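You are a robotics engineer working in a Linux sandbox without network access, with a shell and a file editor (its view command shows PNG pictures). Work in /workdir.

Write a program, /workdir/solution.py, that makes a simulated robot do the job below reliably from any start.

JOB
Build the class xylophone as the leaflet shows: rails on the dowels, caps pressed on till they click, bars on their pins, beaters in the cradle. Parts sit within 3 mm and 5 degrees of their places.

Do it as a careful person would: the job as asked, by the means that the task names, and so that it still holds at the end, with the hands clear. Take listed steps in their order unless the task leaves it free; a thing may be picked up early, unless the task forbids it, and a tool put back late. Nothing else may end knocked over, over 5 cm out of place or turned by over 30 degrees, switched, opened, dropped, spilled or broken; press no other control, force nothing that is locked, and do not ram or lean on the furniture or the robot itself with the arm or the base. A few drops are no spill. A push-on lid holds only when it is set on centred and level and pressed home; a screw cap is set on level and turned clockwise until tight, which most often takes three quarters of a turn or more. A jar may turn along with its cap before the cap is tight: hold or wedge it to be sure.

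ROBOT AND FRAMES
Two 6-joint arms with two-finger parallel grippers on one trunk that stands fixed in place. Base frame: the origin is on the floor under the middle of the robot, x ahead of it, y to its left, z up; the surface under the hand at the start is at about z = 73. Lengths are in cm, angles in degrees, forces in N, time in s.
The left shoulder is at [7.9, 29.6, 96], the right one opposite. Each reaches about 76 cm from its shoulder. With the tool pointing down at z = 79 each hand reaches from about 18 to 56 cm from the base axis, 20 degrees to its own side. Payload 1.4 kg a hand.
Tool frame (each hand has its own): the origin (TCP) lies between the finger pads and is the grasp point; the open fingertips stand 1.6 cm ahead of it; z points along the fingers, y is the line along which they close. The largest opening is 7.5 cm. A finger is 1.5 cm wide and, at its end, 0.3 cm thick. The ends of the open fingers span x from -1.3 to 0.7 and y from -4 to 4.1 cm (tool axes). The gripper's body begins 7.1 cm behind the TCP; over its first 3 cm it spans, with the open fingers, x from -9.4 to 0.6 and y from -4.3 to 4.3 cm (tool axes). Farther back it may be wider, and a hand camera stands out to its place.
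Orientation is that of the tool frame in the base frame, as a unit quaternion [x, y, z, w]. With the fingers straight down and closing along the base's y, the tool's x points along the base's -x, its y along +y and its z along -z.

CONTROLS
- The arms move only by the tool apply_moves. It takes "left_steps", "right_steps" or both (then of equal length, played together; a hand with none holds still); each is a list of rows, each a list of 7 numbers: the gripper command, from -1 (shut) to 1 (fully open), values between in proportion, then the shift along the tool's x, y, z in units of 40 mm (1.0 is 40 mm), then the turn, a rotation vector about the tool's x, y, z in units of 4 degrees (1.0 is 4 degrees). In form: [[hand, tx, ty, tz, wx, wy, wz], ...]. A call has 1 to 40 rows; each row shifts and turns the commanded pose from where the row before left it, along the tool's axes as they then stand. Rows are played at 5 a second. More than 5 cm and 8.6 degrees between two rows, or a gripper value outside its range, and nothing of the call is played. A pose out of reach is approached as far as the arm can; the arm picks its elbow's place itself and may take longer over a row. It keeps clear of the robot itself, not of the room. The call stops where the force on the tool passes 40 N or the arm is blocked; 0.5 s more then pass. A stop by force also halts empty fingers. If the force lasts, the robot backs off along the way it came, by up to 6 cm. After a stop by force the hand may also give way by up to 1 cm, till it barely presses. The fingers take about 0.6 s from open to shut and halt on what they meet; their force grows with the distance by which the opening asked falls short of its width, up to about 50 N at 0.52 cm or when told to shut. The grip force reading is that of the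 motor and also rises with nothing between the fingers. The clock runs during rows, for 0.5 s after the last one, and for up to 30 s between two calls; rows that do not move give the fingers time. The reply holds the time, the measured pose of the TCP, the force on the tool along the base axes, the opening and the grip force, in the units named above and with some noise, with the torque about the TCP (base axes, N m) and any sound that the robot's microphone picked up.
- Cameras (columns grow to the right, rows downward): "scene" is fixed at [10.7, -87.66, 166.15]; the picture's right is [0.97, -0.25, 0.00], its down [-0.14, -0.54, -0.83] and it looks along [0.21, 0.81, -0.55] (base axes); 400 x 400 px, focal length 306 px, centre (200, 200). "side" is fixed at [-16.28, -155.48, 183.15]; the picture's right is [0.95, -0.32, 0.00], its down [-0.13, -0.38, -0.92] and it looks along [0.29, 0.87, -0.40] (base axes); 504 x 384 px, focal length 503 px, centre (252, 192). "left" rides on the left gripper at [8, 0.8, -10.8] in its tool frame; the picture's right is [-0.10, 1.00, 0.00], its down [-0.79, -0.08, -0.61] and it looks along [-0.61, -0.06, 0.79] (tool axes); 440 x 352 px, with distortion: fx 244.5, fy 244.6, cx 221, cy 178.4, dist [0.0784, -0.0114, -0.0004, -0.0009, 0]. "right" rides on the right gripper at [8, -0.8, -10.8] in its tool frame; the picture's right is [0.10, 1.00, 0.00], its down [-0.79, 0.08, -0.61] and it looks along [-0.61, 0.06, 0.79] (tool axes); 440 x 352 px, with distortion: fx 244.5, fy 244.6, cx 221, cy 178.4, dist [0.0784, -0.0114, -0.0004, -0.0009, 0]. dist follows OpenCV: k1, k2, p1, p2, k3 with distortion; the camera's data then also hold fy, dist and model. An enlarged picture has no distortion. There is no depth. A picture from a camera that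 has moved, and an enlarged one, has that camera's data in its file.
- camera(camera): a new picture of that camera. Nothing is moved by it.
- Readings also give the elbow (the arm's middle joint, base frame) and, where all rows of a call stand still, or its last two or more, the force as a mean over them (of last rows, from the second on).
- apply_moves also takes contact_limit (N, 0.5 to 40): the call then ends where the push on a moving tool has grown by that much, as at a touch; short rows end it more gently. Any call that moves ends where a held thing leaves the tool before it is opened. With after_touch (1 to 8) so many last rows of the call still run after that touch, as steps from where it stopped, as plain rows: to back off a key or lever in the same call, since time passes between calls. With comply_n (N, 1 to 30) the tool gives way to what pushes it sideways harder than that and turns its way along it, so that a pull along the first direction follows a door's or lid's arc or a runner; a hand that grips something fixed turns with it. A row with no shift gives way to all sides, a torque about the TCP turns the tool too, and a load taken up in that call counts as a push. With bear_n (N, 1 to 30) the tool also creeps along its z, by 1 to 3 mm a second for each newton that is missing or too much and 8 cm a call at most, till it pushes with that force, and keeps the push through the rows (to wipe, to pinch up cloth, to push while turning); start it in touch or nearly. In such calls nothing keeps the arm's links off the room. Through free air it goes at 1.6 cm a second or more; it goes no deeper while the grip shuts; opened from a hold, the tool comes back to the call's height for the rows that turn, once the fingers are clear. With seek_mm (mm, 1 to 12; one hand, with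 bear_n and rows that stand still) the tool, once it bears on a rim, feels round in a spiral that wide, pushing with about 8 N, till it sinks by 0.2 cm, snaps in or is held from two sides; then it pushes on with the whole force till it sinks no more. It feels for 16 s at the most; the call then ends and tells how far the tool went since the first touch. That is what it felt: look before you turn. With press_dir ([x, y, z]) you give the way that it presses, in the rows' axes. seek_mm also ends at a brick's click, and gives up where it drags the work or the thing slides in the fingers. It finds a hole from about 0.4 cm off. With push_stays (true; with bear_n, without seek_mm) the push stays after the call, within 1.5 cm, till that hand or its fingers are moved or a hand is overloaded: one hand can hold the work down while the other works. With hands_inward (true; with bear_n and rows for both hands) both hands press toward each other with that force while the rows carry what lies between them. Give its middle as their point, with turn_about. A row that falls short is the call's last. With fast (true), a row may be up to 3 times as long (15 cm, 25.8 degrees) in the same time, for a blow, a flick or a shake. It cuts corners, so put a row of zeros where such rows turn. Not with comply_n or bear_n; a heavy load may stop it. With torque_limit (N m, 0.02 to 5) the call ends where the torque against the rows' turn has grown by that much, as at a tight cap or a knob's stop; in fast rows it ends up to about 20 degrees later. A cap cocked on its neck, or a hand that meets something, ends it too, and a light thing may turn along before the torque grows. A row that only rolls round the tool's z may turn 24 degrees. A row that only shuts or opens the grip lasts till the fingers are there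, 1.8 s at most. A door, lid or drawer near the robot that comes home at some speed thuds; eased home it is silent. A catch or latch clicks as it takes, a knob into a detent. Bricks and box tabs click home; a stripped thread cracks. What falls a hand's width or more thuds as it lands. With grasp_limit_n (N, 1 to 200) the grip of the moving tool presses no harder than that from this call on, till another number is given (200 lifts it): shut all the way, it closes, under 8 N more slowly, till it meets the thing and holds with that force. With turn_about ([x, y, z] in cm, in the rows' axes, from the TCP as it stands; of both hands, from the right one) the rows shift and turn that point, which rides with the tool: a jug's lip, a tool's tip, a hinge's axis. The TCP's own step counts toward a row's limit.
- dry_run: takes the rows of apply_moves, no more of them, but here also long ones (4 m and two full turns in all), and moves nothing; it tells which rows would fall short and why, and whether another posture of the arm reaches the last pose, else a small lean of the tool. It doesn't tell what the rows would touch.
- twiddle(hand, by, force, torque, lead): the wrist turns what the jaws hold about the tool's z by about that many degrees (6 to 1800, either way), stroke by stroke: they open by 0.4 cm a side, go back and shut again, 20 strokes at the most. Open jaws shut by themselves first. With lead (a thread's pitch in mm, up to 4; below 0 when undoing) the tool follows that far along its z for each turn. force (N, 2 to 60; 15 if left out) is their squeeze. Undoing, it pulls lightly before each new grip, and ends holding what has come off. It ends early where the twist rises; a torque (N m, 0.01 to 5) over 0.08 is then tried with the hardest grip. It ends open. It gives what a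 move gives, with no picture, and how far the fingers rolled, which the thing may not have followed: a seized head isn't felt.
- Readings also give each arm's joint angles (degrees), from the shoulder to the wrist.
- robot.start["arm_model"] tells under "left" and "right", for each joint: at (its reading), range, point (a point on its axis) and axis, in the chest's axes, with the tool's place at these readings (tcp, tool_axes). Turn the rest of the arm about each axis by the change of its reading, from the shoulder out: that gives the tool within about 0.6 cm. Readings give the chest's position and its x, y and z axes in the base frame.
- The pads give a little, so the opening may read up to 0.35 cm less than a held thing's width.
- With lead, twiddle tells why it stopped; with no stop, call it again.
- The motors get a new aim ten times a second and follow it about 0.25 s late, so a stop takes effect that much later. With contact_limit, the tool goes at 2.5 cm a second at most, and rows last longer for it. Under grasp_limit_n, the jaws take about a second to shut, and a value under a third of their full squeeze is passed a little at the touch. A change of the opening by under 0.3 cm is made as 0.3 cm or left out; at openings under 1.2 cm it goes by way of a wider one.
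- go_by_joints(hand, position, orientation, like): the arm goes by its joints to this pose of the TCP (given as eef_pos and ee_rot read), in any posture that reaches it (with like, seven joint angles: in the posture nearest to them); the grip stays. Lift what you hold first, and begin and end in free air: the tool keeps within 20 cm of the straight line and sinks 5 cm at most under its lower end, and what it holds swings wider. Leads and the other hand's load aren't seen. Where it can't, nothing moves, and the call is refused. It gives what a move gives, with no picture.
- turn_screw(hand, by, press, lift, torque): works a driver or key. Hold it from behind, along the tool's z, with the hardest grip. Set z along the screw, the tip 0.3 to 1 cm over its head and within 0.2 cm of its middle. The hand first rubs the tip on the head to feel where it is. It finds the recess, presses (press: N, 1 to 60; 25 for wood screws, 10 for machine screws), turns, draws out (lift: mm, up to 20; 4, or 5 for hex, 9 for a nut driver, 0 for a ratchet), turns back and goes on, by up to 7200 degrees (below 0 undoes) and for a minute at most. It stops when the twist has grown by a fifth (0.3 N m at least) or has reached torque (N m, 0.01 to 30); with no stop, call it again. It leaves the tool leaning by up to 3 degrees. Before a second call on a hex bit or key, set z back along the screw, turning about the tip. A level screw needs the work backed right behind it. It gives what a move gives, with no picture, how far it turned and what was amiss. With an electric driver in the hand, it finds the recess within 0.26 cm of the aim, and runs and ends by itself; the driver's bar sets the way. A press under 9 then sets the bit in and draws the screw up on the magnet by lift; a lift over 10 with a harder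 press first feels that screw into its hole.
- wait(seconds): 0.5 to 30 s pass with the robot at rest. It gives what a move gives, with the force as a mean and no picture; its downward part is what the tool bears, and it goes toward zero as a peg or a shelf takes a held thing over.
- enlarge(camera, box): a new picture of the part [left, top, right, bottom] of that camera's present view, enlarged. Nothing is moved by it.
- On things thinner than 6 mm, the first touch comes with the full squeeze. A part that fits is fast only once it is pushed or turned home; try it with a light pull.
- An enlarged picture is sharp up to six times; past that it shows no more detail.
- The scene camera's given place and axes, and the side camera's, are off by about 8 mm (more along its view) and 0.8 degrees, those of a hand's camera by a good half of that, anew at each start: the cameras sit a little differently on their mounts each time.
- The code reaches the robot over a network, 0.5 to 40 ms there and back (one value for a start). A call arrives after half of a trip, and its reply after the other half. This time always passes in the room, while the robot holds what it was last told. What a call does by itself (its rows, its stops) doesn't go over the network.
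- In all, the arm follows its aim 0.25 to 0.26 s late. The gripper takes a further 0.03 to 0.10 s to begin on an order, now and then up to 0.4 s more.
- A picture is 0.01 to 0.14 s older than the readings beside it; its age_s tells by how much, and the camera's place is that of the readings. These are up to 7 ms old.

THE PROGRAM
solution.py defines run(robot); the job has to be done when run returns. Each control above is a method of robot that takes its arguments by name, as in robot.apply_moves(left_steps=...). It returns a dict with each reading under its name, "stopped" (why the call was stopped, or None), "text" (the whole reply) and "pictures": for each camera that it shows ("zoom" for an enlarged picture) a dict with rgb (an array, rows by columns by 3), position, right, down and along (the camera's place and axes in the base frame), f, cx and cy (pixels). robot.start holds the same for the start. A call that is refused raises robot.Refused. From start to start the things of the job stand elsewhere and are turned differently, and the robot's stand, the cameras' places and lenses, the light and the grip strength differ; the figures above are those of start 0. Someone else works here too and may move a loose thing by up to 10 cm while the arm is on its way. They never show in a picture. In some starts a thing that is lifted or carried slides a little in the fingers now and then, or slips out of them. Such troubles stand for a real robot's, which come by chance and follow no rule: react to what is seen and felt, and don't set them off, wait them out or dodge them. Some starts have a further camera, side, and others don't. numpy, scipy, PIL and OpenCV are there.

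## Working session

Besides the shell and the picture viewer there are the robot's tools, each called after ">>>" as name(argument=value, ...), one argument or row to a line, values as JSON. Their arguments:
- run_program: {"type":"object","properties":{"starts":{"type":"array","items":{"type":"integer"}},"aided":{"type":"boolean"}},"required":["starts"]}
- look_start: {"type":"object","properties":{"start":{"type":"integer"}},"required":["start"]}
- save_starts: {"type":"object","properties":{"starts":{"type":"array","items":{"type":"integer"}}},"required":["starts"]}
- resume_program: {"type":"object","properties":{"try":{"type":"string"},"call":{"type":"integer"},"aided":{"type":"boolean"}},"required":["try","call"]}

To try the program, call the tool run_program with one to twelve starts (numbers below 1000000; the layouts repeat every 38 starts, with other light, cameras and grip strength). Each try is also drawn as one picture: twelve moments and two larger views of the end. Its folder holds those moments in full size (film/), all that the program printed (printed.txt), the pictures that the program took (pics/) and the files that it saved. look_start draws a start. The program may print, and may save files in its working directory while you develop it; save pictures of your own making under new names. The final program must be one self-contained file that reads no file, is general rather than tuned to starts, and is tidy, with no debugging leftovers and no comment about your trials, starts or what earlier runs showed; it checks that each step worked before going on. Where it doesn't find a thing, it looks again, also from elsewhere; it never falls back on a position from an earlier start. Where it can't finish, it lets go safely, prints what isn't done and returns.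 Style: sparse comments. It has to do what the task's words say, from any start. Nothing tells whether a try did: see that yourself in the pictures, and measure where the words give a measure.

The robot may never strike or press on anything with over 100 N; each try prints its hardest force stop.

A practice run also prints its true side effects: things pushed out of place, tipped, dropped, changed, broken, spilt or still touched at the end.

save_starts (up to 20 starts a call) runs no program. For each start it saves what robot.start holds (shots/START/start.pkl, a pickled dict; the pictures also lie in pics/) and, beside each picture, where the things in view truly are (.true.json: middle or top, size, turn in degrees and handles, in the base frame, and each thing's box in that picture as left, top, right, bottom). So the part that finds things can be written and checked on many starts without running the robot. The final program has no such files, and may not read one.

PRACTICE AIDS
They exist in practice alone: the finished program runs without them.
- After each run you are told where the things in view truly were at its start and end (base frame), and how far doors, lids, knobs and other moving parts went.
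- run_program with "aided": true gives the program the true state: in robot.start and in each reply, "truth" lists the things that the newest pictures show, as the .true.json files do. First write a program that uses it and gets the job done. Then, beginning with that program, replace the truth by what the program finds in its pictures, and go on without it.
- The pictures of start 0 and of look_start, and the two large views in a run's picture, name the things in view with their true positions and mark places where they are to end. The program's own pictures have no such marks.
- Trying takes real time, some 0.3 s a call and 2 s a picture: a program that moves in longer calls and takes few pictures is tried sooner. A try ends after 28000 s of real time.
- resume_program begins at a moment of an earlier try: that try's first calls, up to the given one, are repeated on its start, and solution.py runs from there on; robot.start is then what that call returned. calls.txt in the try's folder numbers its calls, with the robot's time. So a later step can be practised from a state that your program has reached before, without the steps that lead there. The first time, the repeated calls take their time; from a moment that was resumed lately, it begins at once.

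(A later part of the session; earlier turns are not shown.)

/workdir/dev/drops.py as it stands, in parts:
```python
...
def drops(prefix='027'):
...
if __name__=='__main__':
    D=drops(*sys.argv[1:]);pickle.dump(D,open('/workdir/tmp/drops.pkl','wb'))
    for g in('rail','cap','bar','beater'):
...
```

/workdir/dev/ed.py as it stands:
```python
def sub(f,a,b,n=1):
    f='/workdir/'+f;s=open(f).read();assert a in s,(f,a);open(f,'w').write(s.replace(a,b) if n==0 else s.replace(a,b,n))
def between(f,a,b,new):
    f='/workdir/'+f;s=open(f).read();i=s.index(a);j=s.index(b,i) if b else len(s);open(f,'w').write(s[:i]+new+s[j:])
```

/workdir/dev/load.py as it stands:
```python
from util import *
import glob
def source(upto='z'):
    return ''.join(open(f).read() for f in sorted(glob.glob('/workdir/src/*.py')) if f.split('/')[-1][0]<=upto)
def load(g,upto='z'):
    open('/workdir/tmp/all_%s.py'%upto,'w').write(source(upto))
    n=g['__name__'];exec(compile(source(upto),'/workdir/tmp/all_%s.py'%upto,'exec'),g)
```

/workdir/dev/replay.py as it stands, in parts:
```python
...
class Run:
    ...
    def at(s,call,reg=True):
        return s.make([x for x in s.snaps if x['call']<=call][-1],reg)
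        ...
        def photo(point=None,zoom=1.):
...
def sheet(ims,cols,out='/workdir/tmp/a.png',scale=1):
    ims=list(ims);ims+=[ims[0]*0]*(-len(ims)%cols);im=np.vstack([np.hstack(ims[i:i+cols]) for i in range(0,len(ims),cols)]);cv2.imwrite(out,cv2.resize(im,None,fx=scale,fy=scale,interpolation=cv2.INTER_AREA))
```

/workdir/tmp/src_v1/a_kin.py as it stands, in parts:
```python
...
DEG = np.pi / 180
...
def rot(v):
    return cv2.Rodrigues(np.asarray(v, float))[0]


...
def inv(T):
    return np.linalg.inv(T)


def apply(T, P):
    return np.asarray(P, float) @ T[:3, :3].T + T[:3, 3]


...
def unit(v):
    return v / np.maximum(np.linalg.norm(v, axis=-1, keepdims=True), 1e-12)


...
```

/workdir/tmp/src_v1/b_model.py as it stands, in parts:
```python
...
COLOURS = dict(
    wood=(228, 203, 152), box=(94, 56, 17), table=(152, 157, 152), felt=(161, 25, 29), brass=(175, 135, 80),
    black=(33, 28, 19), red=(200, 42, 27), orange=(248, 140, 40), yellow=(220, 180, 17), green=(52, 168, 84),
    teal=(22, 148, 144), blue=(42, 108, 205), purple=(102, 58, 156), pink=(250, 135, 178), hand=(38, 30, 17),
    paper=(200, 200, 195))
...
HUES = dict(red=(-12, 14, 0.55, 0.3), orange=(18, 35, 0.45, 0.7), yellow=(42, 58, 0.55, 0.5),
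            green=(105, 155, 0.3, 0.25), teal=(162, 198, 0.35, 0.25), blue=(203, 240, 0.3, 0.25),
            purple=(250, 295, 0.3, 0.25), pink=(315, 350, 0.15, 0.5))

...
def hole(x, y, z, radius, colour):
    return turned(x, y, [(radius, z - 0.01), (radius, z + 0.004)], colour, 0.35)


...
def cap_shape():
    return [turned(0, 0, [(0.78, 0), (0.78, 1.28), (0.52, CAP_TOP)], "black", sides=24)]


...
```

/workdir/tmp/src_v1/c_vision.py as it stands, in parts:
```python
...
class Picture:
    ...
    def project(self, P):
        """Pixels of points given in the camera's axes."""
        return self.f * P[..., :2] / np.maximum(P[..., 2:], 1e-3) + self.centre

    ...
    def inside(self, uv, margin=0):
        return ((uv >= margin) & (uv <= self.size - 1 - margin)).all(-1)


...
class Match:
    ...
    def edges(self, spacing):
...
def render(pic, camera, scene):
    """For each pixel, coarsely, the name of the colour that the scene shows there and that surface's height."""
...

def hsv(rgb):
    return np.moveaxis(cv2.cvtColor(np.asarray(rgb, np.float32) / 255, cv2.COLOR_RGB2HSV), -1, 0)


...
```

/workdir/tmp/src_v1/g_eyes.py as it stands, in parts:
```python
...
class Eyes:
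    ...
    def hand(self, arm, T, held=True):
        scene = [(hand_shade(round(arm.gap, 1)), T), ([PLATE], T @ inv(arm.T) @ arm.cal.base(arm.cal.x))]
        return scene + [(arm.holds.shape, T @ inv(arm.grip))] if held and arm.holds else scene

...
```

```bash
cd /workdir; cat dev/mock.py; cat dev/lg.sh dev/pic.py; ls shots | tr '\n' ' '; df -h /workdir | tail -1
```

```text
"""offline smoke test: python3 mock.py LAYOUT [setup-code]; runs /workdir/solution.py (built with dbg) in tmp/mockK"""
import sys,os,pickle,time,traceback
os.environ['OMP_NUM_THREADS']='1'
sys.path.insert(0,'/workdir/dev')
from load import *
from truth import truth
from fake import kit_from
load(globals(),'f')
def grad(P,ax):
    a=np.roll(P,-1,ax)-P;b=np.roll(a,1,ax);return np.where(((a*a).sum(-1)<(b*b).sum(-1))[...,None],a,b)
class Mock:
    class Refused(Exception): pass
    def __init__(s,k):
        s.start=pickle.load(open(f'/workdir/shots/{k}/start.pkl','rb'));s.kit=kit_from(globals(),truth(k));s.t=0;s.A={};rng=np.random.default_rng(k);s.hook=None;s.heard=''
        free=iter([(-9,25),(-12,-27),(-14,33)])
        for p in s.kit.parts:
            if p.T is None: p.T=s.kit.T@flat(*next(free),0)
        for p in s.kit.parts:
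            if p.kind=='beater': p.shape[0].rgb=p.shape[0].rgb*.8
        s.places=[(kind,s.kit.T@T) for kind,T in s.kit.steps()]
        for h in('left','right'):
            a=Arm.__new__(Arm);a.hand=h;a.side=1 if h=='left' else -1;a.q=None;a.clicked=False;a.cal=Calibration(a.side);a.note(s.start)
            a.cal.x[:6]=rng.normal(size=6)*1.2*DEG;a.cmd=fk(a.side,a.q);a.lens=s.start['pictures'][h];a.mount=inv(a.cmd)@Picture(a.lens).read;a.holds=None;s.A[h]=a
    def reply(s):
        r=dict(stopped=None,text='',time=s.t,pictures={})
        if s.heard: r['heard']=s.heard;s.heard=''
        for h,a in s.A.items():
            T=fk(a.side,a.q);an=a.q/DEG*np.where((0,1,1,1,0,0),1,-a.side)+(0,0,90,0,90,0)
            r.update({h+'_eef_pos':T[:3,3].round(2).tolist(),h+'_ee_rot':Rotation.from_matrix(T[:3,:3]).as_quat().round(3).tolist(),h+'_ft_force':[0,0,0],h+'_moment':[0,0,0],h+'_finger_gap':a.gap,h+'_joint angles':np.insert(an,2,0).round(1).tolist()})
        return r
    def place(s,p,T):
        for kind,P in s.places:
            if kind==p.kind:
                for G in P@p.turns:
                    m=p.misses(T,G)
                    if np.abs(m[:,:2]).max()<.4 and np.abs(m[:,2]).max()<p.guide and (p.kind!='cap' or T[2,2]>.9): return G
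    def depth(s,a,q):
        p=a.holds;T=a.cal.tool(q)@inv(a.grip);G=s.place(p,T)
        return G[2,3]-T[2,3] if G is not None else -np.percentile(s.relief.gaps(T,p.cloud[:,None]),1)
    def move(s,a):
        aim=ik(a.side,a.cmd)
        if slack(a.side,aim)<-3*DEG: print('MOCK out of reach',a.hand,aim/DEG)
        q=np.clip(a.q,aim-Arm.LAGS[1],aim-Arm.LAGS[0]);p=a.holds
        if p and s.depth(a,q)>max(0,s.depth(a,a.q))+1e-3:
            d=s.depth(a,q)
            if d>.6 and a.cal.tool(q)[2,3]>a.T[2,3]-.2: print('MOCK bump',p.kind,a.T[:3,3])
            if p.kind=='cap' and d>1.2 and not p.fitted and s.place(p,a.T@inv(a.grip)) is not None: p.fitted=True;s.heard='snap'
            q=a.cal.joints(shifted(a.T,-Z*max(0,-s.depth(a,a.q)))) if s.depth(a,a.q)<-.05 else a.q
        a.q=q
        if p: p.T=a.T@inv(a.grip)
        elif s.relief.gaps(a.T,hand_cloud(round(a.gap,1)))<-.3 and a.T[2,3]>82: print('MOCK hand hits',a.hand,a.T[:3,3])
        if s.hook: s.hook(s,a)
    def jaws(s,a,o):
        if a.holds:
            if o>a.gap+.15:
                p=a.holds;a.holds=None;G=s.place(p,p.T);a.gap=o
                if G is not None: p.T=shifted(G,np.r_[.3*(p.T-G)[:2,3],0])
                else:
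                    d=s.relief.gaps(p.T,p.cloud);p.T=shifted(p.T,-Z*d)
                    if d>.5: print('MOCK drop',p.kind,d)
                s.relief=Relief(s.kit.obstacles())
            return
        for p in s.kit.parts:
            P=apply(inv(a.T)@p.T,np.vstack([x.edges[:,0] for x in p.shape]));m=(np.abs(P[:,0]+.3)<1)&(P[:,2]>0)&(P[:,2]<1.7)&(np.abs(P[:,1])<a.gap/2+.1)
            if m.any() and o<np.ptp(P[m,1])-.2 and np.ptp(P[m,1])>.5:
                p.T=a.T@pose(-Y*(P[m,1].max()+P[m,1].min())/2)@inv(a.T)@p.T;a.holds=p;a.grip=inv(p.T)@a.T;a.gap=np.ptp(P[m,1])-.1;s.relief=Relief(s.kit.obstacles(p));return
        a.gap=o
    def apply_moves(s,left_steps=None,right_steps=None):
        a=s.A['left' if left_steps else 'right'];rows=np.array(left_steps or right_steps);assert len(rows)<=40 and np.abs(rows[:,0]).max()<=1
        for r in rows:
            assert np.linalg.norm(r[1:4])<1.25 and np.linalg.norm(r[4:])<2.15
            s.jaws(a,(r[0]+1)*3.75);a.cmd=a.cmd@pose(r[1:4]*4,rot(r[4:]*4*DEG));s.move(a);s.t+=.2
        s.t+=.5;return s.reply()
    def go_by_joints(s,hand,position,orientation,like):
        a=s.A[hand];a.cmd=pose(position,Rotation.from_quat(orientation).as_matrix());s.move(a);return s.reply()
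    def wait(s,seconds): s.t+=seconds;return s.reply()
    def enlarge(s,camera,box):
        a=s.A[camera];L=a.lens;k=440/(box[2]-box[0]);R=fk(a.side,a.q)@a.mount;C=a.T@a.mount
        d=dict(rgb=np.zeros((352,440,3),np.uint8),f=L['f']*k,cx=(L['cx']-box[0])*k,cy=(L['cy']-box[1])*k,position=R[:3,3].round(2),right=R[:3,0].round(4),down=R[:3,1].round(4),along=R[:3,2].round(4))
        pic=Picture(d);v,u=np.mgrid[.5:352:2,.5:440:2];rays=pic.rays(np.c_[u.ravel(),v.ravel()]);g=round(a.gap,1)
        sc=s.kit.obstacles()+[(fingertips(g)+hand_shade(g,False),a.T),([block((-15,16.4),(-48,48),(83,86),'hand')],np.eye(4))]
        de,w=cast([(b,inv(C)@T) for b,T in sc],rays);rgb=np.array([x.rgb for b,_ in sc for x in b]+[(120,120,120)])[w].reshape(176,220,3)
        P=apply(C,rays*np.minimum(de,500)[:,None]).reshape(176,220,3);n=np.abs(unit(np.cross(grad(P,0),grad(P,1))))
        d['rgb']=cv2.resize((rgb*(n@(.62,.72,1)/n.sum(-1).clip(.1))[...,None]).clip(0,255).astype(np.uint8),(440,352),interpolation=cv2.INTER_LINEAR)
        return dict(stopped=None,text='',pictures=dict(zoom=d))
if __name__=='__main__':
    k=int(sys.argv[1]);m=Mock(k);kit=m.kit
    if len(sys.argv)>2: exec(sys.argv[2])
    m.relief=Relief(kit.obstacles());d='/workdir/tmp/mock%d'%k;os.system('rm -rf %s;mkdir -p %s'%(d,d));os.chdir(d)
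    import runpy
    runpy.run_path('/workdir/solution.py')['run'](m)
    print('not in place:',[p.kind for p in kit.parts if m.place(p,p.T) is None])
#!/bin/bash
# lg.sh run from to [all]
f=$(ls -d /workdir/runs/$1*/ | head -1)log.txt
if [ -z "$4" ]; then awk -F'[][ ]' -v a=$2 -v b=$3 '$2>=a&&$2<=b' $f | grep -v "step z" | cut -c1-190; else awk -F'[][ ]' -v a=$2 -v b=$3 '$2>=a&&$2<=b' $f | cut -c1-220; fi
# pic.py run call... -> picture file for those calls (pictures are numbered by the tool's own count)
import sys,glob,json,os
d=glob.glob('/workdir/runs/%s*/'%sys.argv[1])[0]
calls=[int(l.split()[0]) for l in open(d+'calls.txt') if 'enlarge' in l];pics=sorted(glob.glob(d+'pics/*_zoom.png'),key=lambda f:int(os.path.basename(f).split('_')[0]))
for c in map(int,sys.argv[2:]):
    k=max(i for i,x in enumerate(calls) if x<=c);print(pics[k] if k<len(pics) else 'none%d/%d'%(k,len(pics)))
0 1 10 11 12 13 14 15 16 17 18 19 2 20 21 22 23 24 25 26 27 28 29 3 30 31 32 33 34 35 36 37 4 5 6 7 8 9 /dev/vda        252G  5.2G   76G   7% /
```

```bash
cd /workdir; ls shots/13/pics; cat > dev/t41.py <<'E'
import json,glob,cv2,numpy as np
ims=[]
for k in (13,19,27,29):
    for cam in ('scene','left','right'):
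        f=glob.glob(f'/workdir/shots/{k}/pics/*{cam}.png')[0]
        im=cv2.imread(f);ims.append(cv2.resize(im,(440,352)))
    seen={}
    for f in glob.glob(f'/workdir/shots/{k}/pics/*.true.json'):
        j=json.load(open(f));j=j if isinstance(j,list) else j.get('things',j)
        for t in j:
            if isinstance(t,dict) and ('rail' in t['name'] or 'cap' in t['name']): seen[str(t['centre'])]=t
    for t in seen.values(): print(k,t['name'],t['centre'],t.get('size'),t.get('yaw'),t.get('tilt'))
cv2.imwrite('/workdir/tmp/a.png',np.vstack([np.hstack(ims[i:i+3]) for i in range(0,12,3)]))
E
python3 dev/t41.py; python3 dev/drops.py
```

```text
000_left.json
000_left.png
000_left.true.json
000_right.json
000_right.png
000_right.true.json
000_scene.json
000_scene.png
000_scene.true.json
000_side.json
000_side.png
000_side.true.json
13 pinned felt rail [19.7, -16.4, 73.4] [33.5, 1.8, 3.1] -90.0 135
13 pinned felt rail [27.5, -5.0, 75.7] [33.5, 1.8, 3.1] -95.0 0
13 black dowel cap [32.1, 20.6, 75.0] [1.6, 1.6, 1.6] -45.0 0
13 black dowel cap [31.2, 24.5, 75.0] [1.6, 1.6, 1.6] 10.0 0
13 black dowel cap [29.0, -31.5, 75.0] [1.6, 1.6, 1.6] 54.0 0
13 black dowel cap [29.5, -35.7, 75.0] [1.6, 1.6, 1.6] 66.0 0
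19 pinned felt rail [35.3, -11.0, 75.7] [33.5, 1.8, 3.1] -90.0 0
19 pinned felt rail [39.3, -11.0, 75.7] [33.5, 1.8, 3.1] -90.0 0
19 black dowel cap [47.7, 24.2, 75.0] [1.6, 1.6, 1.6] 164.0 0
19 black dowel cap [37.8, 20.9, 75.0] [1.6, 1.6, 1.6] -88.0 0
19 black dowel cap [44.4, -46.6, 75.0] [1.6, 1.6, 1.6] 142.0 0
19 black dowel cap [67.9, -42.2, 73.8] [1.6, 1.6, 1.6] 140.0 88
27 pinned felt rail [35.3, -6.0, 75.7] [33.5, 1.8, 3.1] -90.0 0
27 pinned felt rail [39.3, -6.0, 75.7] [33.5, 1.8, 3.1] -90.0 0
27 black dowel cap [46.9, 17.0, 75.0] [1.6, 1.6, 1.6] -103.0 0
27 black dowel cap [70.0, 18.5, 73.8] [1.6, 1.6, 1.6] 118.0 88
27 black dowel cap [45.4, -42.4, 75.0] [1.6, 1.6, 1.6] 53.0 0
27 black dowel cap [33.9, -32.0, 75.0] [1.6, 1.6, 1.6] 71.0 0
29 pinned felt rail [22.1, -29.0, 75.5] [33.5, 1.8, 3.1] -97.0 20
29 pinned felt rail [29.3, -6.0, 75.7] [33.5, 1.8, 3.1] -90.0 0
29 black dowel cap [31.7, 28.4, 75.0] [1.6, 1.6, 1.6] -9.0 0
29 black dowel cap [37.9, 16.0, 75.0] [1.6, 1.6, 1.6] 132.0 0
29 black dowel cap [24.7, -9.3, 75.0] [1.6, 1.6, 1.6] -12.0 0
29 black dowel cap [29.1, -37.0, 75.0] [1.6, 1.6, 1.6] 36.0 0
rail 0 
cap 47 0:1/30 -11,26,0.8 y-75 T0 ok | 1:29/32 3,18,0.8 y75 T88 ok | 2:19/25 4,-19,0.8 y3 T0 ok | 3:22/31 -4,-19,0.8 y-69 T88 ok | 14:11/29 -10,29,0.8 y-29 T0 ok | 15:15/24 1,25,1.9 y77 T0 ok | 16:14/19 3,-20,1.9 y34 T0 ok | 17:22/31 2,1,1.6 y73 T88 | 27:3/29 ? ok | 28:4/19 -13,-37,0.8 y-44 T0 ok | 29:23/25 -5,16,1.6 y30 T180 | 30:17/24 -5,-19,0.8 y6 T0 ok | 40:7/30 -16,26,0.8 y-82 T0 ok | 41:7/25 -13,-35,3.4 y67 T0 | 42:8/20 -10,24,0.8 y-47 T0 ok | 43:11/26 -16,-16,0.8 y-76 T0 ok | 54:1/26 ? ok | 55:24/24 -3,-18,0.8 y-90 T87 ok | 56:3/21 -8,-29,0.8 y-42 T0 ok | 57:14/14 -1,18,0.8 y1 T87 | 67:27/30 4,16,4.8 y-88 T87 ok | 68:20/36 -8,-7,4.0 y44 T0 ok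 | 69:29/32 8,14,6.0 y70 T0 ok | 70:27/30 6,-19,0.8 y-87 T87 | 80:15/28 -4,16,1.6 y36 T0 ok | 81:6/25 ? ok | 82:12/24 -5,-28,0.8 y27 T0 | 83:28/32 3,-16,4.8 y-73 T180 | 94:25/27 5,18,0.8 y-13 T180 | 95:26/28 3,-13,1.6 y5 T88 ok | 96:14/20 8,-28,0.8 y31 T0 ok | 106:9/28 -15,18,0.8 y-37 T0 ok | 107:21/39 -8,-22,0.8 y4 T87 ok | 108:7/39 -13,-32,0.8 y48 T0 ok | 109:3/47 ? ok | 119:19/30 -1,23,0.8 y46 T0 ok | 120:21/29 2,-20,0.8 y89 T0 ok | 121:22/32 1,-22,0.8 y26 T0 ok | 122:5/30 -19,26,0.8 y18 T0 | 133:12/29 -6,24,0.8 y38 T87 ok | 134:18/54 -16,16,0.8 y69 T88 ok | 135:22/33 0,4,6.3 y18 T0 ok | 136:13/22 0,-23,0.8 y42 T0 ok | 147:18/31 -4,22,0.8 y8 T88 | 148:28/35 3,21,0.8 y58 T180 | 149:16/23 1,-28,0.8 y-84 T180 | 150:18/28 -6,-14,1.6 y49 T0
bar 90 4:11/25 -13,-9,0.5 y86 T0 ok | 5:17/22 4,14,6.5 y-2 T29 | 6:9/27 -14,-14,0.5 y-88 T0 ok | 7:11/17 3,14,7.6 y-11 T20 ok | 8:14/17 5,-7,6.7 y81 T90 | 9:19/27 -8,2,4.0 y33 T32 | 10:7/18 2,-30,0.5 y1 T0 | 11:20/25 2,-9,6.7 y-2 T40 | 18:20/30 6,-4,6.8 y-1 T43 | 19:10/17 5,24,1.6 y8 T0 ok | 20:14/27 3,-22,1.5 y-14 T20 | 21:5/22 2,21,0.5 y0 T0 ok | 22:19/22 2,-1,7.1 y-1 T39 | 23:18/21 5,-13,6.0 y6 T9 ok | 24:9/25 -13,17,0.5 y86 T0 | 31:12/27 3,-19,1.2 y-1 T31 | 32:28/28 5,9,6.7 y-8 T90 | 33:17/28 6,-30,0.5 y18 T0 ok | 34:17/24 4,6,6.8 y0 T45 | 35:4/23 -11,21,0.5 y0 T0 ok | 36:6/21 -13,-31,0.5 y-21 T0 ok | 37:15/26 -9,10,1.3 y-2 T0 | 44:24/28 2,10,6.0 y1 T0 | 45:4/19 2,30,0.5 y0 T0 | 46:4/31 3,-35,0.5 y0 T0 ok | 47:14/22 -8,19,1.2 y32 T175 ok | 48:7/17 4,-21,0.5 y2 T0 ok | 49:22/36 -6,-9,3.4 y54 T19 | 50:17/17 4,-9,6.9 y0 T116 | 51:9/27 -13,23,0.5 y46 T0 ok | 58:16/29 3,-13,6.0 y-2 T0 | 59:9/19 4,30,0.5 y0 T180 ok | 60:4/29 3,-36,0.5 y1 T0 ok | 61:16/24 -6,8,3.5 y-88 T40 | 62:8/16 3,-22,0.5 y0 T180 ok | 63:8/22 -13,17,0.5 y58 T0 ok | 64:3/17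 3,-31,0.5 y0 T0 ok | 65:8/25 -14,17,0.5 y59 T0 | 71:22/25 2,10,6.5 y-2 T10 | 72:12/18 3,18,1.2 y-87 T90 | 73:28/28 4,2,6.9 y1 T115 | 74:11/18 3,-14,6.2 y0 T24 | 75:14/25 -14,10,1.0 y60 T174 ok | 76:9/17 3,-26,0.5 y1 T0 ok | 77:13/24 -7,3,2.7 y58 T13 ok | 84:24/26 3,10,6.7 y-2 T90 | 85:8/19 4,28,0.5 y-1 T0 | 86:5/29 3,-36,0.5 y1 T0 ok | 87:32/34 4,-1,6.8 y0 T130 | 88:3/16 3,-20,0.5 y0 T0 | 89:8/25 -17,26,0.5 y88 T0 ok | 90:16/17 4,-10,6.8 y4 T43 | 91:9/28 -13,23,0.5 y49 T0 | 97:13/28 3,-18,1.0 y0 T3 | 98:8/19 4,24,1.2 y0 T35 | 99:27/29 4,3,6.0 y0 T0 | 100:14/20 -5,10,4.8 y39 T17 | 101:21/29 3,-9,6.8 y0 T124 | 102:4/22 -14,18,0.5 y60 T0 ok | 103:8/18 9,-28,0.5 y9 T0 | 110:3/27 -14,-9,0.5 y-90 T0 ok | 111:10/19 4,26,0.5 y-1 T0 ok | 112:4/28 3,-35,0.5 y0 T0 ok | 113:12/21 -9,15,2.0 y-75 T90 | 114:12/16 3,-9,6.8 y0 T126 | 115:16/17 4,-10,7.7 y0 T46 | 116:17/26 -9,2,1.3 y45 T0 | 123:19/29 2,-4,7.1 y-86 T87 | 124:18/22 5,13,6.0 y0 T0 | 125:14/28 3,-25,0.5 y4 T0 ok | 126:9/19 -9,19,0.5 y-8 T0 ok | 127:23/26 4,-7,6.7 y-1 T90 | 128:1/24 -14,21,0.5 y-90 T0 | 129:4/17 3,-30,0.5 y0 T0 | 130:16/27 -7,6,3.3 y48 T23 | 137:2/22 -14,-12,0.5 y89 T0 ok | 138:17/18 4,9,6.8 y0 T47 | 139:7/22 -17,-14,0.5 y-90 T0 ok | 140:6/17 3,20,0.5 y0 T0 ok | 141:36/36 4,-4,6.7 y17 T90 | 142:5/28 -12,31,0.5 y-88 T0 | 143:5/18 3,-30,0.5 y0 T0 ok | 144:4/27 3,26,0.5 y0 T0 ok | 151:37/49 5,1,6.0 y-11 T0 | 152:3/18 2,31,0.5 y-1 T0 ok | 153:15/28 3,-23,1.1 y0 T31 | 154:20/21 3,3,6.8 y1 T20 | 155:6/22 -14,18,0.5 y61 T0 ok | 156:4/18 3,-31,0.5 y1 T0 ok | 157:22/25 2,-7,7.3 y-1 T23
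beater 23 12:25/34 -9,20,-73.3 y65 T88 | 13:5/19 -14,-24,0.9 y52 T88 | 25:20/34 -5,17,4.0 y35 T70 | 26:29/46 -6,-14,3.2 y23 T89 | 38:10/31 0,36,0.9 y80 T88 ok | 39:14/47 -0,-35,0.9 y86 T88 ok | 52:2/30 ? | 53:15/48 -0,-34,0.9 y83 T88 ok | 66:19/32 -4,15,4.4 y58 T68 | 78:2/34 ? | 79:20/47 -3,-28,0.9 y68 T88 | 92:28/31 -6,-0,2.7 y0 T90 | 93:7/42 ? | 104:11/34 0,37,0.9 y85 T88 | 105:21/49 -7,-34,0.9 y53 T88 | 117:10/32 0,34,0.9 y77 T88 ok | 118:35/50 -44,-12,-68.7 y-90 T88 | 131:12/32 -1,31,0.9 y72 T88 | 132:14/51 0,-36,0.9 y-86 T88 | 145:31/34 -6,-1,2.7 y0 T90 ok | 146:8/45 ? ok | 158:6/34 0,40,1.9 y-90 T90 ok | 159:25/48 -58,-59,-73.3 y-29 T88
```

View /workdir/tmp/a.png

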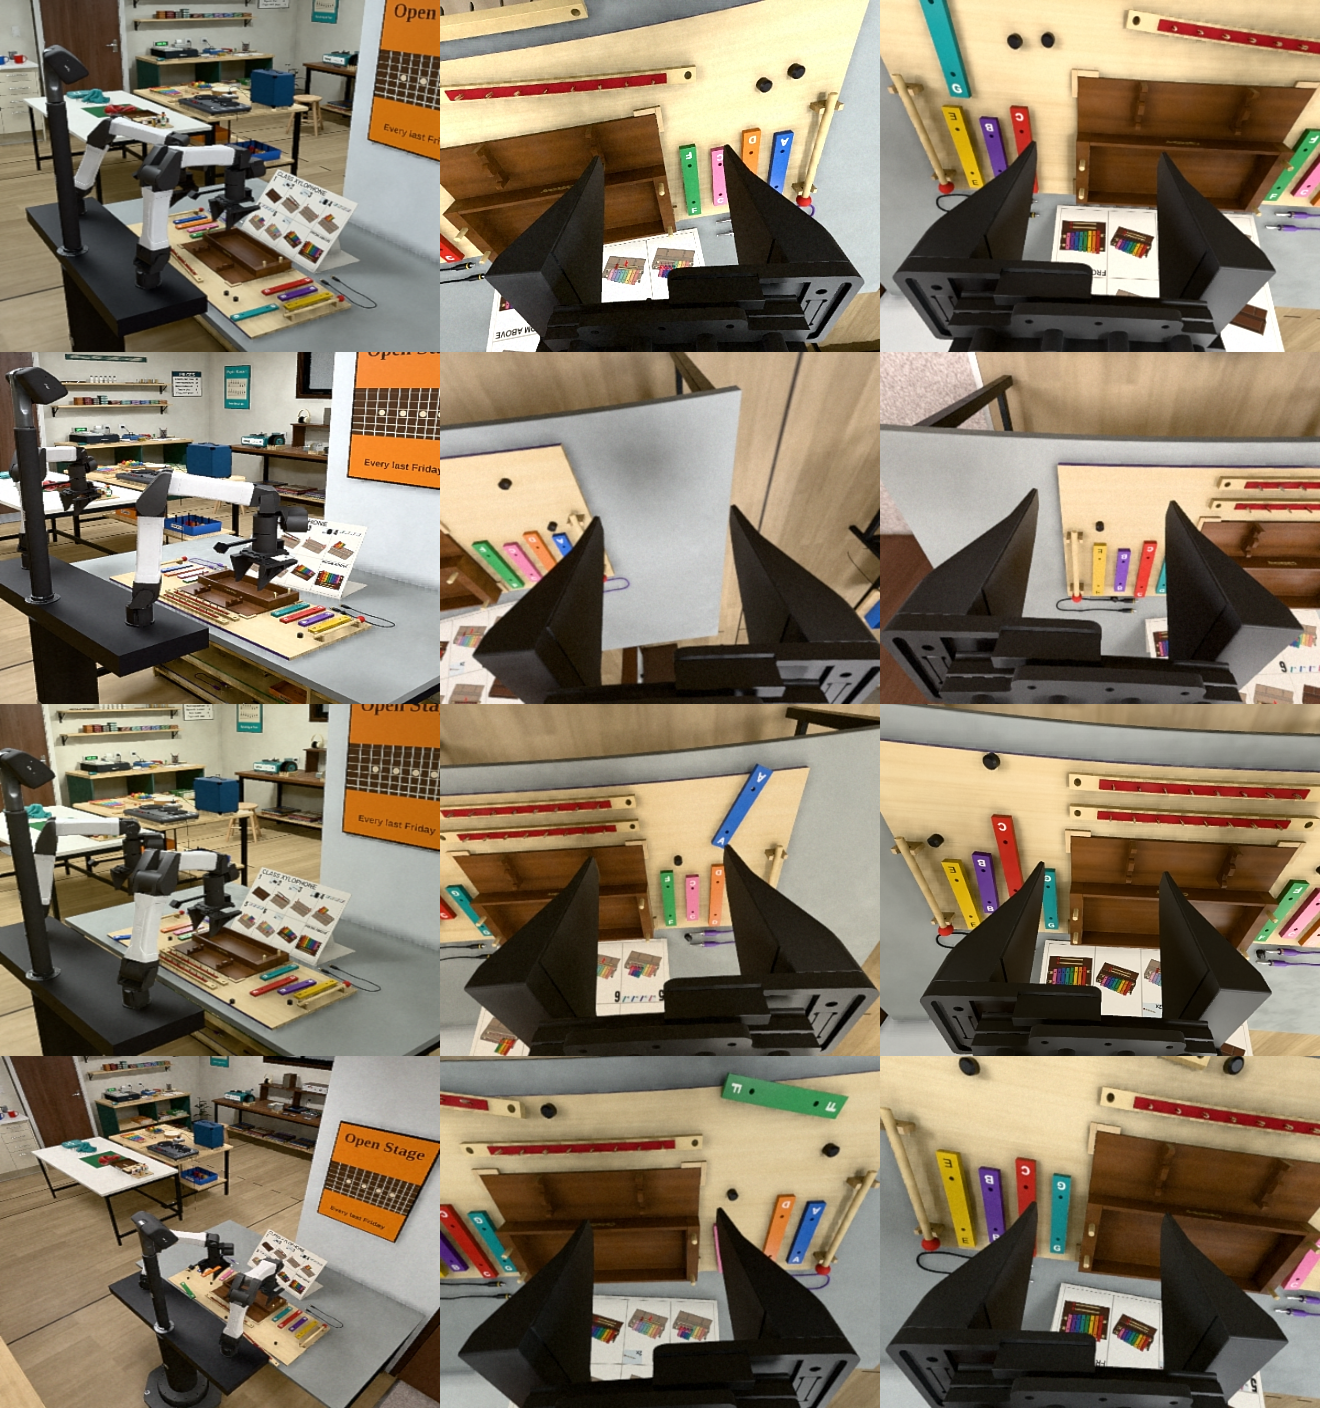

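```bash
cd /workdir/dev; cat > t42.py <<'E'
from replay import *
D=pickle.load(open('/workdir/tmp/drops.pkl','rb'));ims=[];R={}
for k in map(int,sys.argv[2:]):
    x=D[k];r=R.setdefault(x['run'],None) or Run(x['run']);R[x['run']]=r
    e,a,pics=r.at(x['calls'][0]);P=apply(e.kit.T,np.array(x['t']['centre'])-x['origin'])
    z=a.photo(P,float(sys.argv[1]));im=z.rgb[:,:,::-1].copy();cv2.putText(im,'%d T%d'%(k,x['t']['tilt']),(4,40),0,1.2,(0,255,255),2);ims.append(im)
sheet(ims,5,scale=.6)
E
python3 t42.py 4.5 17 29 80 95 150 67 83 68 69 135 1 3 55 57 70 94 148 149 147 41 15 122 82 133 134
```

```text
(no output)
```

View /workdir/tmp/a.png

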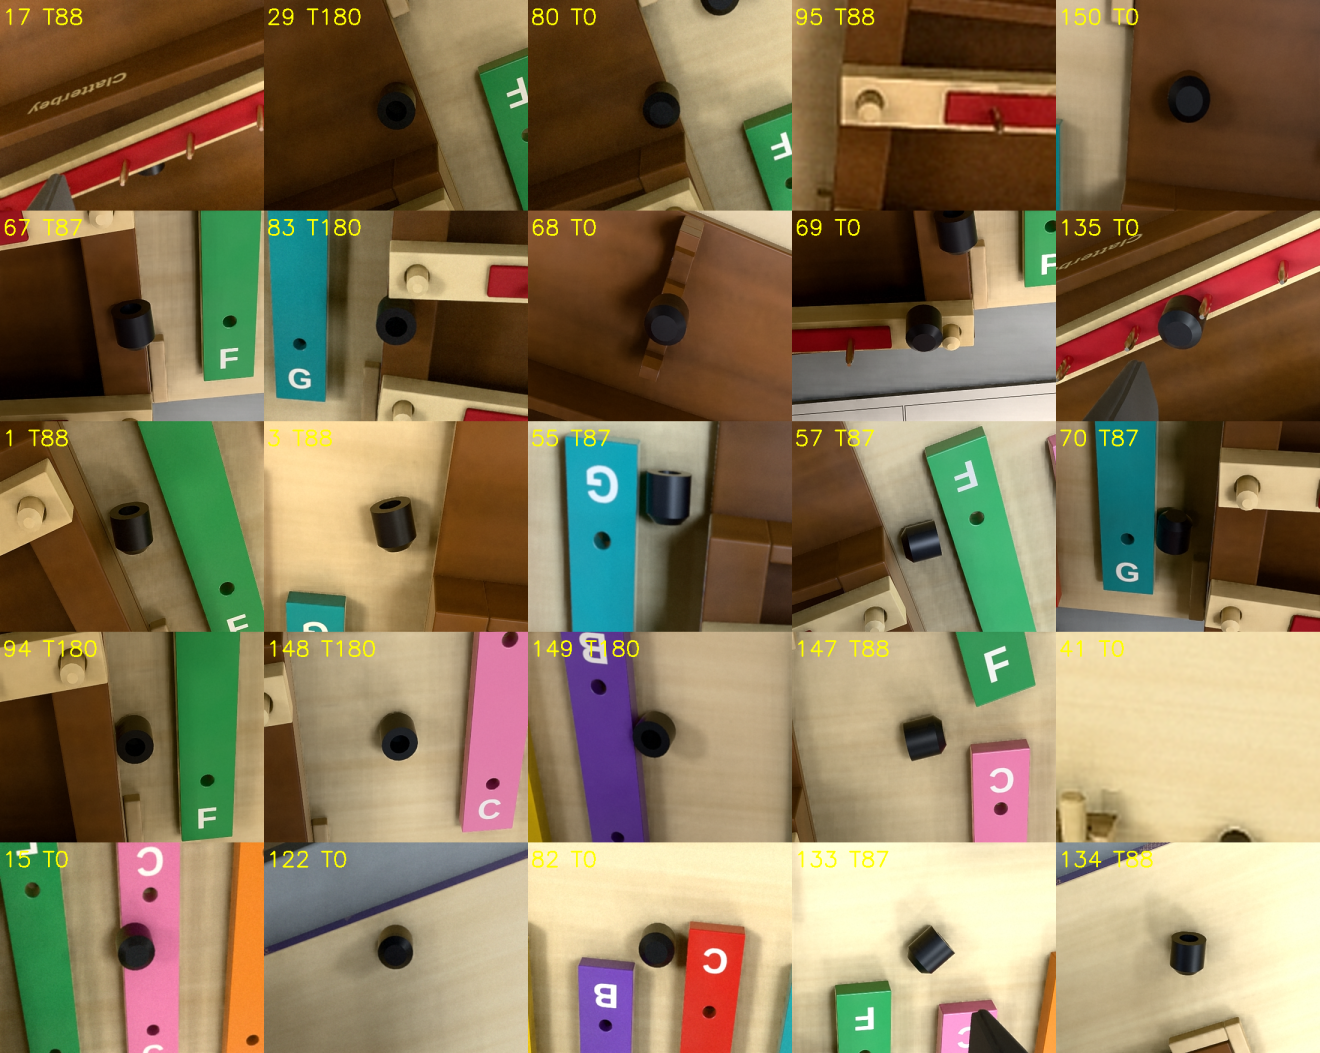

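```bash
cd /workdir/dev; cat > t43.py <<'E'
from replay import *
D=pickle.load(open('/workdir/tmp/drops.pkl','rb'));ims=[];R={}
for k in map(int,sys.argv[2:]):
    x=D[k];r=R.setdefault(x['run'],None) or Run(x['run']);R[x['run']]=r
    e,a,pics=r.at(x['calls'][0]);P=apply(e.kit.T,np.array(x['t']['centre'])-x['origin'])
    z=a.photo(P,float(sys.argv[1]));im=z.rgb[:,:,::-1].copy();cv2.putText(im,'%d T%d'%(k,x['t']['tilt']),(4,40),0,1.2,(0,255,255),2);ims.append(im)
sheet(ims,5,scale=.6)
E
python3 t43.py 1.8 5 8 9 11 20 31 47 50 59 61 72 73 113 123 141 13 25 26 66 79 104 105 131 132 92; cat load.py
```

```text
from util import *
import glob
def source(upto='z'):
    return ''.join(open(f).read() for f in sorted(glob.glob('/workdir/src/*.py')) if f.split('/')[-1][0]<=upto)
def load(g,upto='z'):
    open('/workdir/tmp/all_%s.py'%upto,'w').write(source(upto))
    n=g['__name__'];exec(compile(source(upto),'/workdir/tmp/all_%s.py'%upto,'exec'),g)
```

View /workdir/tmp/a.png

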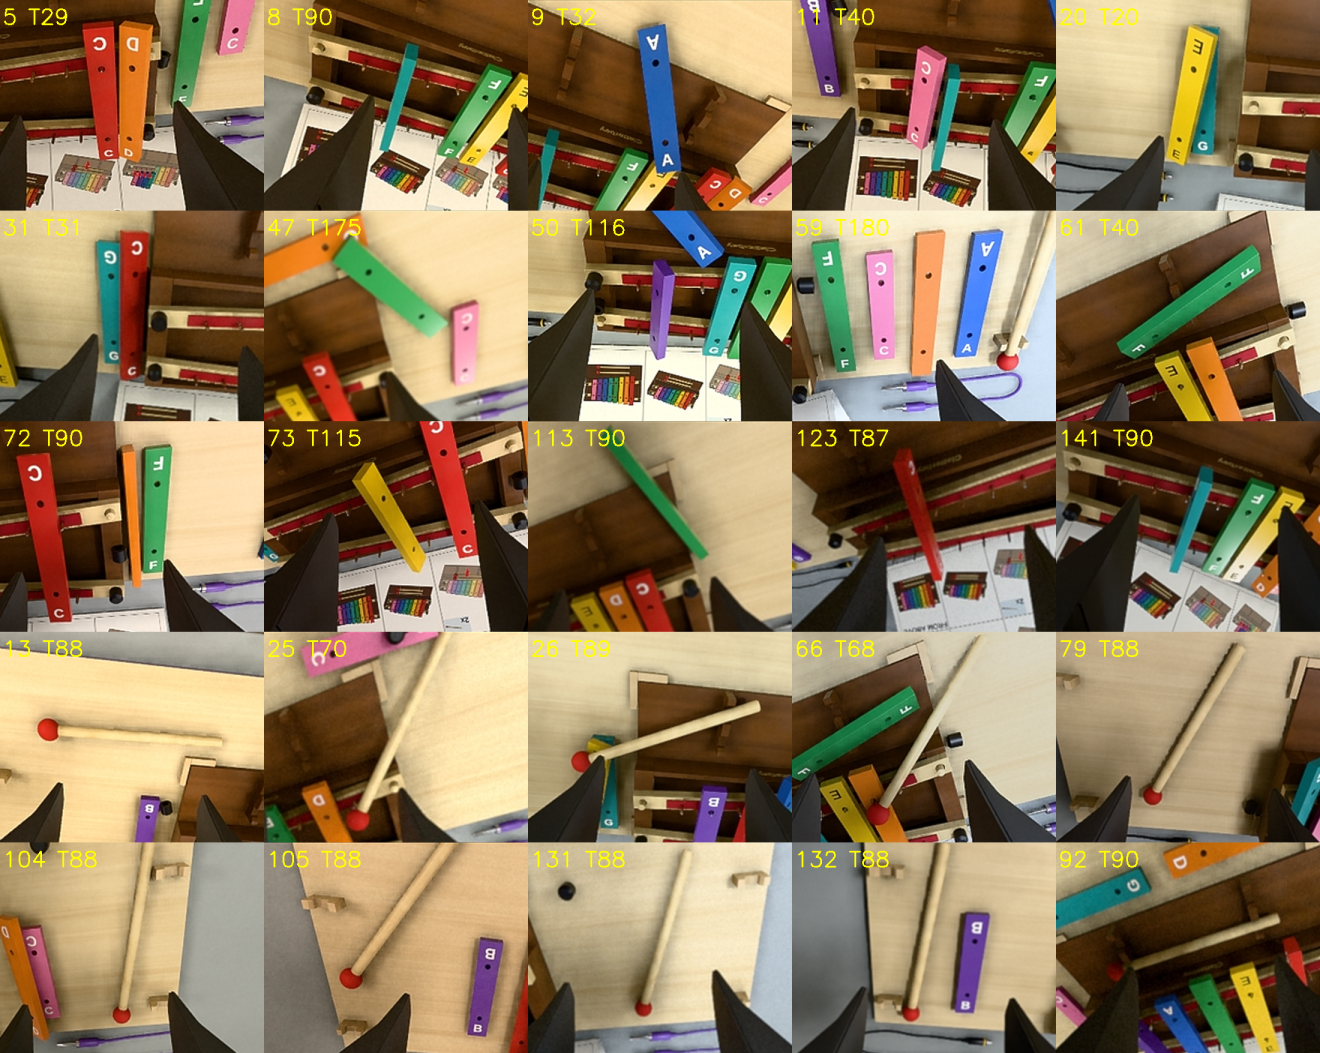

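```bash
cd /workdir/dev; cat > e.py <<'E'
from ed import *
sub('src/b_model.py','''purple=(250, 295, 0.3, 0.25), pink=(315, 350, 0.15, 0.5))''','''purple=(250, 295, 0.3, 0.25), pink=(315, 350, 0.15, 0.5), wood=(25, 55, 0.2, 0.55))''')
sub('src/b_model.py','''"black", sides=24)]''','''"black", sides=24), hole(0, 0, 0.006, 0.4, "black")]''')
between('src/c_vision.py','def hsv(rgb):',None,'''def likeness(pic, expected, colour):
    """How much each pixel has of a colour, once the cast that shows on the expected wood or table is taken off."""
    ground = "wood" if (expected == "wood").mean() > 0.04 else "table"
    gain = COLOURS[ground] / np.maximum(np.median(pic.rgb[expected == ground], 0), 20) if ground in expected else 1
    rgb = cv2.GaussianBlur(pic.rgb * gain, (0, 0), 0.6).astype(np.float32)
    if colour == "black":
        return 0.4 * np.log(rgb[..., 2] + 14) - np.log(np.maximum(rgb[..., 0], 0.8 * rgb[..., 1:].max(-1)) + 14)
    hue, saturation, value = np.moveaxis(cv2.cvtColor(rgb / 255, cv2.COLOR_RGB2HSV), -1, 0)
    low, high, dullest, darkest = HUES[colour]
    return np.float32(((hue - low) % 360 < high - low) & (saturation > dullest) & (value > darkest))


def blobs(image, radii):
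    """Where the image is brighter within the radius (given for each pixel) than nearly all around."""
    found = np.zeros(image.shape, bool)
    for radius in 4 * 1.3 ** np.arange(9):
        soft = cv2.GaussianBlur(image, (0, 0), 0.3 * radius)
        ring = [ndimage.shift(soft, 1.7 * radius * rot(Z * a * DEG)[0, :2], order=0, mode="nearest") for a in range(0, 360, 30)]
        disc = cv2.erode(soft, cv2.getStructuringElement(cv2.MORPH_ELLIPSE, (2 * int(0.45 * radius) + 1,) * 2))
        found |= (disc - np.sort(ring, 0)[-3] > 0.12) & (np.abs(np.log(radii / radius)) < 0.2)
    return found


class Contour:
    """Tells for many poses of a part at once how well its outline lies on edges of the picture."""

    def __init__(self, pic, camera, part, scene):
        expected, self.heights = render(pic, camera, scene)
        self.pic, self.camera, self.hand = pic, camera, expected == "hand"
        self.image, self.slopes = np.dstack([likeness(pic, expected, part.colour), pic.tones]), {}
        solids = [s for s in part.shape if s.radius > 1]
        thin = np.random.default_rng(0).permutation(sum(len(s.edges) for s in solids))[:part.detail]
        self.edges = np.vstack([s.edges for s in solids])[thin]
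        self.plain, self.upper = (np.concatenate([[test(s)] * len(s.edges) for s in solids])[thin]
                                  for test in (lambda s: s.colour == "wood", lambda s: s.colour == "felt"))

    def slope(self, blur, rows, columns):
        if blur not in self.slopes:
            soft = cv2.GaussianBlur(self.image, (0, 0), blur) * 2.5 * blur
            self.slopes[blur] = np.stack(np.gradient(soft, axis=(1, 0)), -1)
        return self.slopes[blur][rows, columns]

    def scores(self, poses, blur):
        seen = inv(self.camera) @ poses
        eyes, (points, _, *faces) = inv(seen)[:, :3, 3], np.moveaxis(self.edges, 1, 0)
        first, second = (eyes @ face.T > (points * face).sum(1) for face in faces)
        n, k = np.nonzero((first != second) & ~(self.upper & (eyes[:, 2:] < 0)))
        P, along, out = np.einsum("kij,kej->eki", seen[n, :3, :3], np.stack([points, self.edges[:, 1], sum(faces)], 1)[k])
        P = P + seen[n, :3, 3]
        normal = np.cross(P, along)
        normal = normal[:, :2] * np.sign((normal * out).sum(1, keepdims=True))
        uv = self.pic.project(P)
        columns, rows = np.clip(np.rint(uv).astype(int), 0, self.pic.size - 1).T
        step = np.einsum("kcj,kj->kc", self.slope(blur, rows, columns), unit(normal))
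        value = np.where(self.plain[k], 0.7 * np.tanh(np.linalg.norm(step[:, 1:], axis=1) / 0.13), np.tanh(-step[:, 0] / 0.4))
        covered = self.hand[rows, columns] | (self.heights[rows, columns] > apply(self.camera, P)[:, 2] + 0.8)
        value = np.where(covered | ~self.pic.inside(uv, 2), 0.35, value)
        length = np.linalg.norm(normal, axis=1) * (1 - 0.6 * np.abs(unit(self.edges[k, 1])[:, 0]) * (self.edges[:, 0, 0].max() > 2))
        return np.bincount(n, value * length, len(poses)) / np.maximum(np.bincount(n, length, len(poses)), 1e-6)
''')
E
python3 e.py; grep -n "hsv\|coloured" ../src/*.py
```

```text
../src/g_eyes.py:109:        mask = ndimage.binary_fill_holes(coloured(pic, expected, part.colour) & free & ~np.isin(expected, ("", "paper")))
../src/g_eyes.py:152:        near = ndimage.binary_dilation(coloured(pic, expected, part.colour), iterations=4)
```

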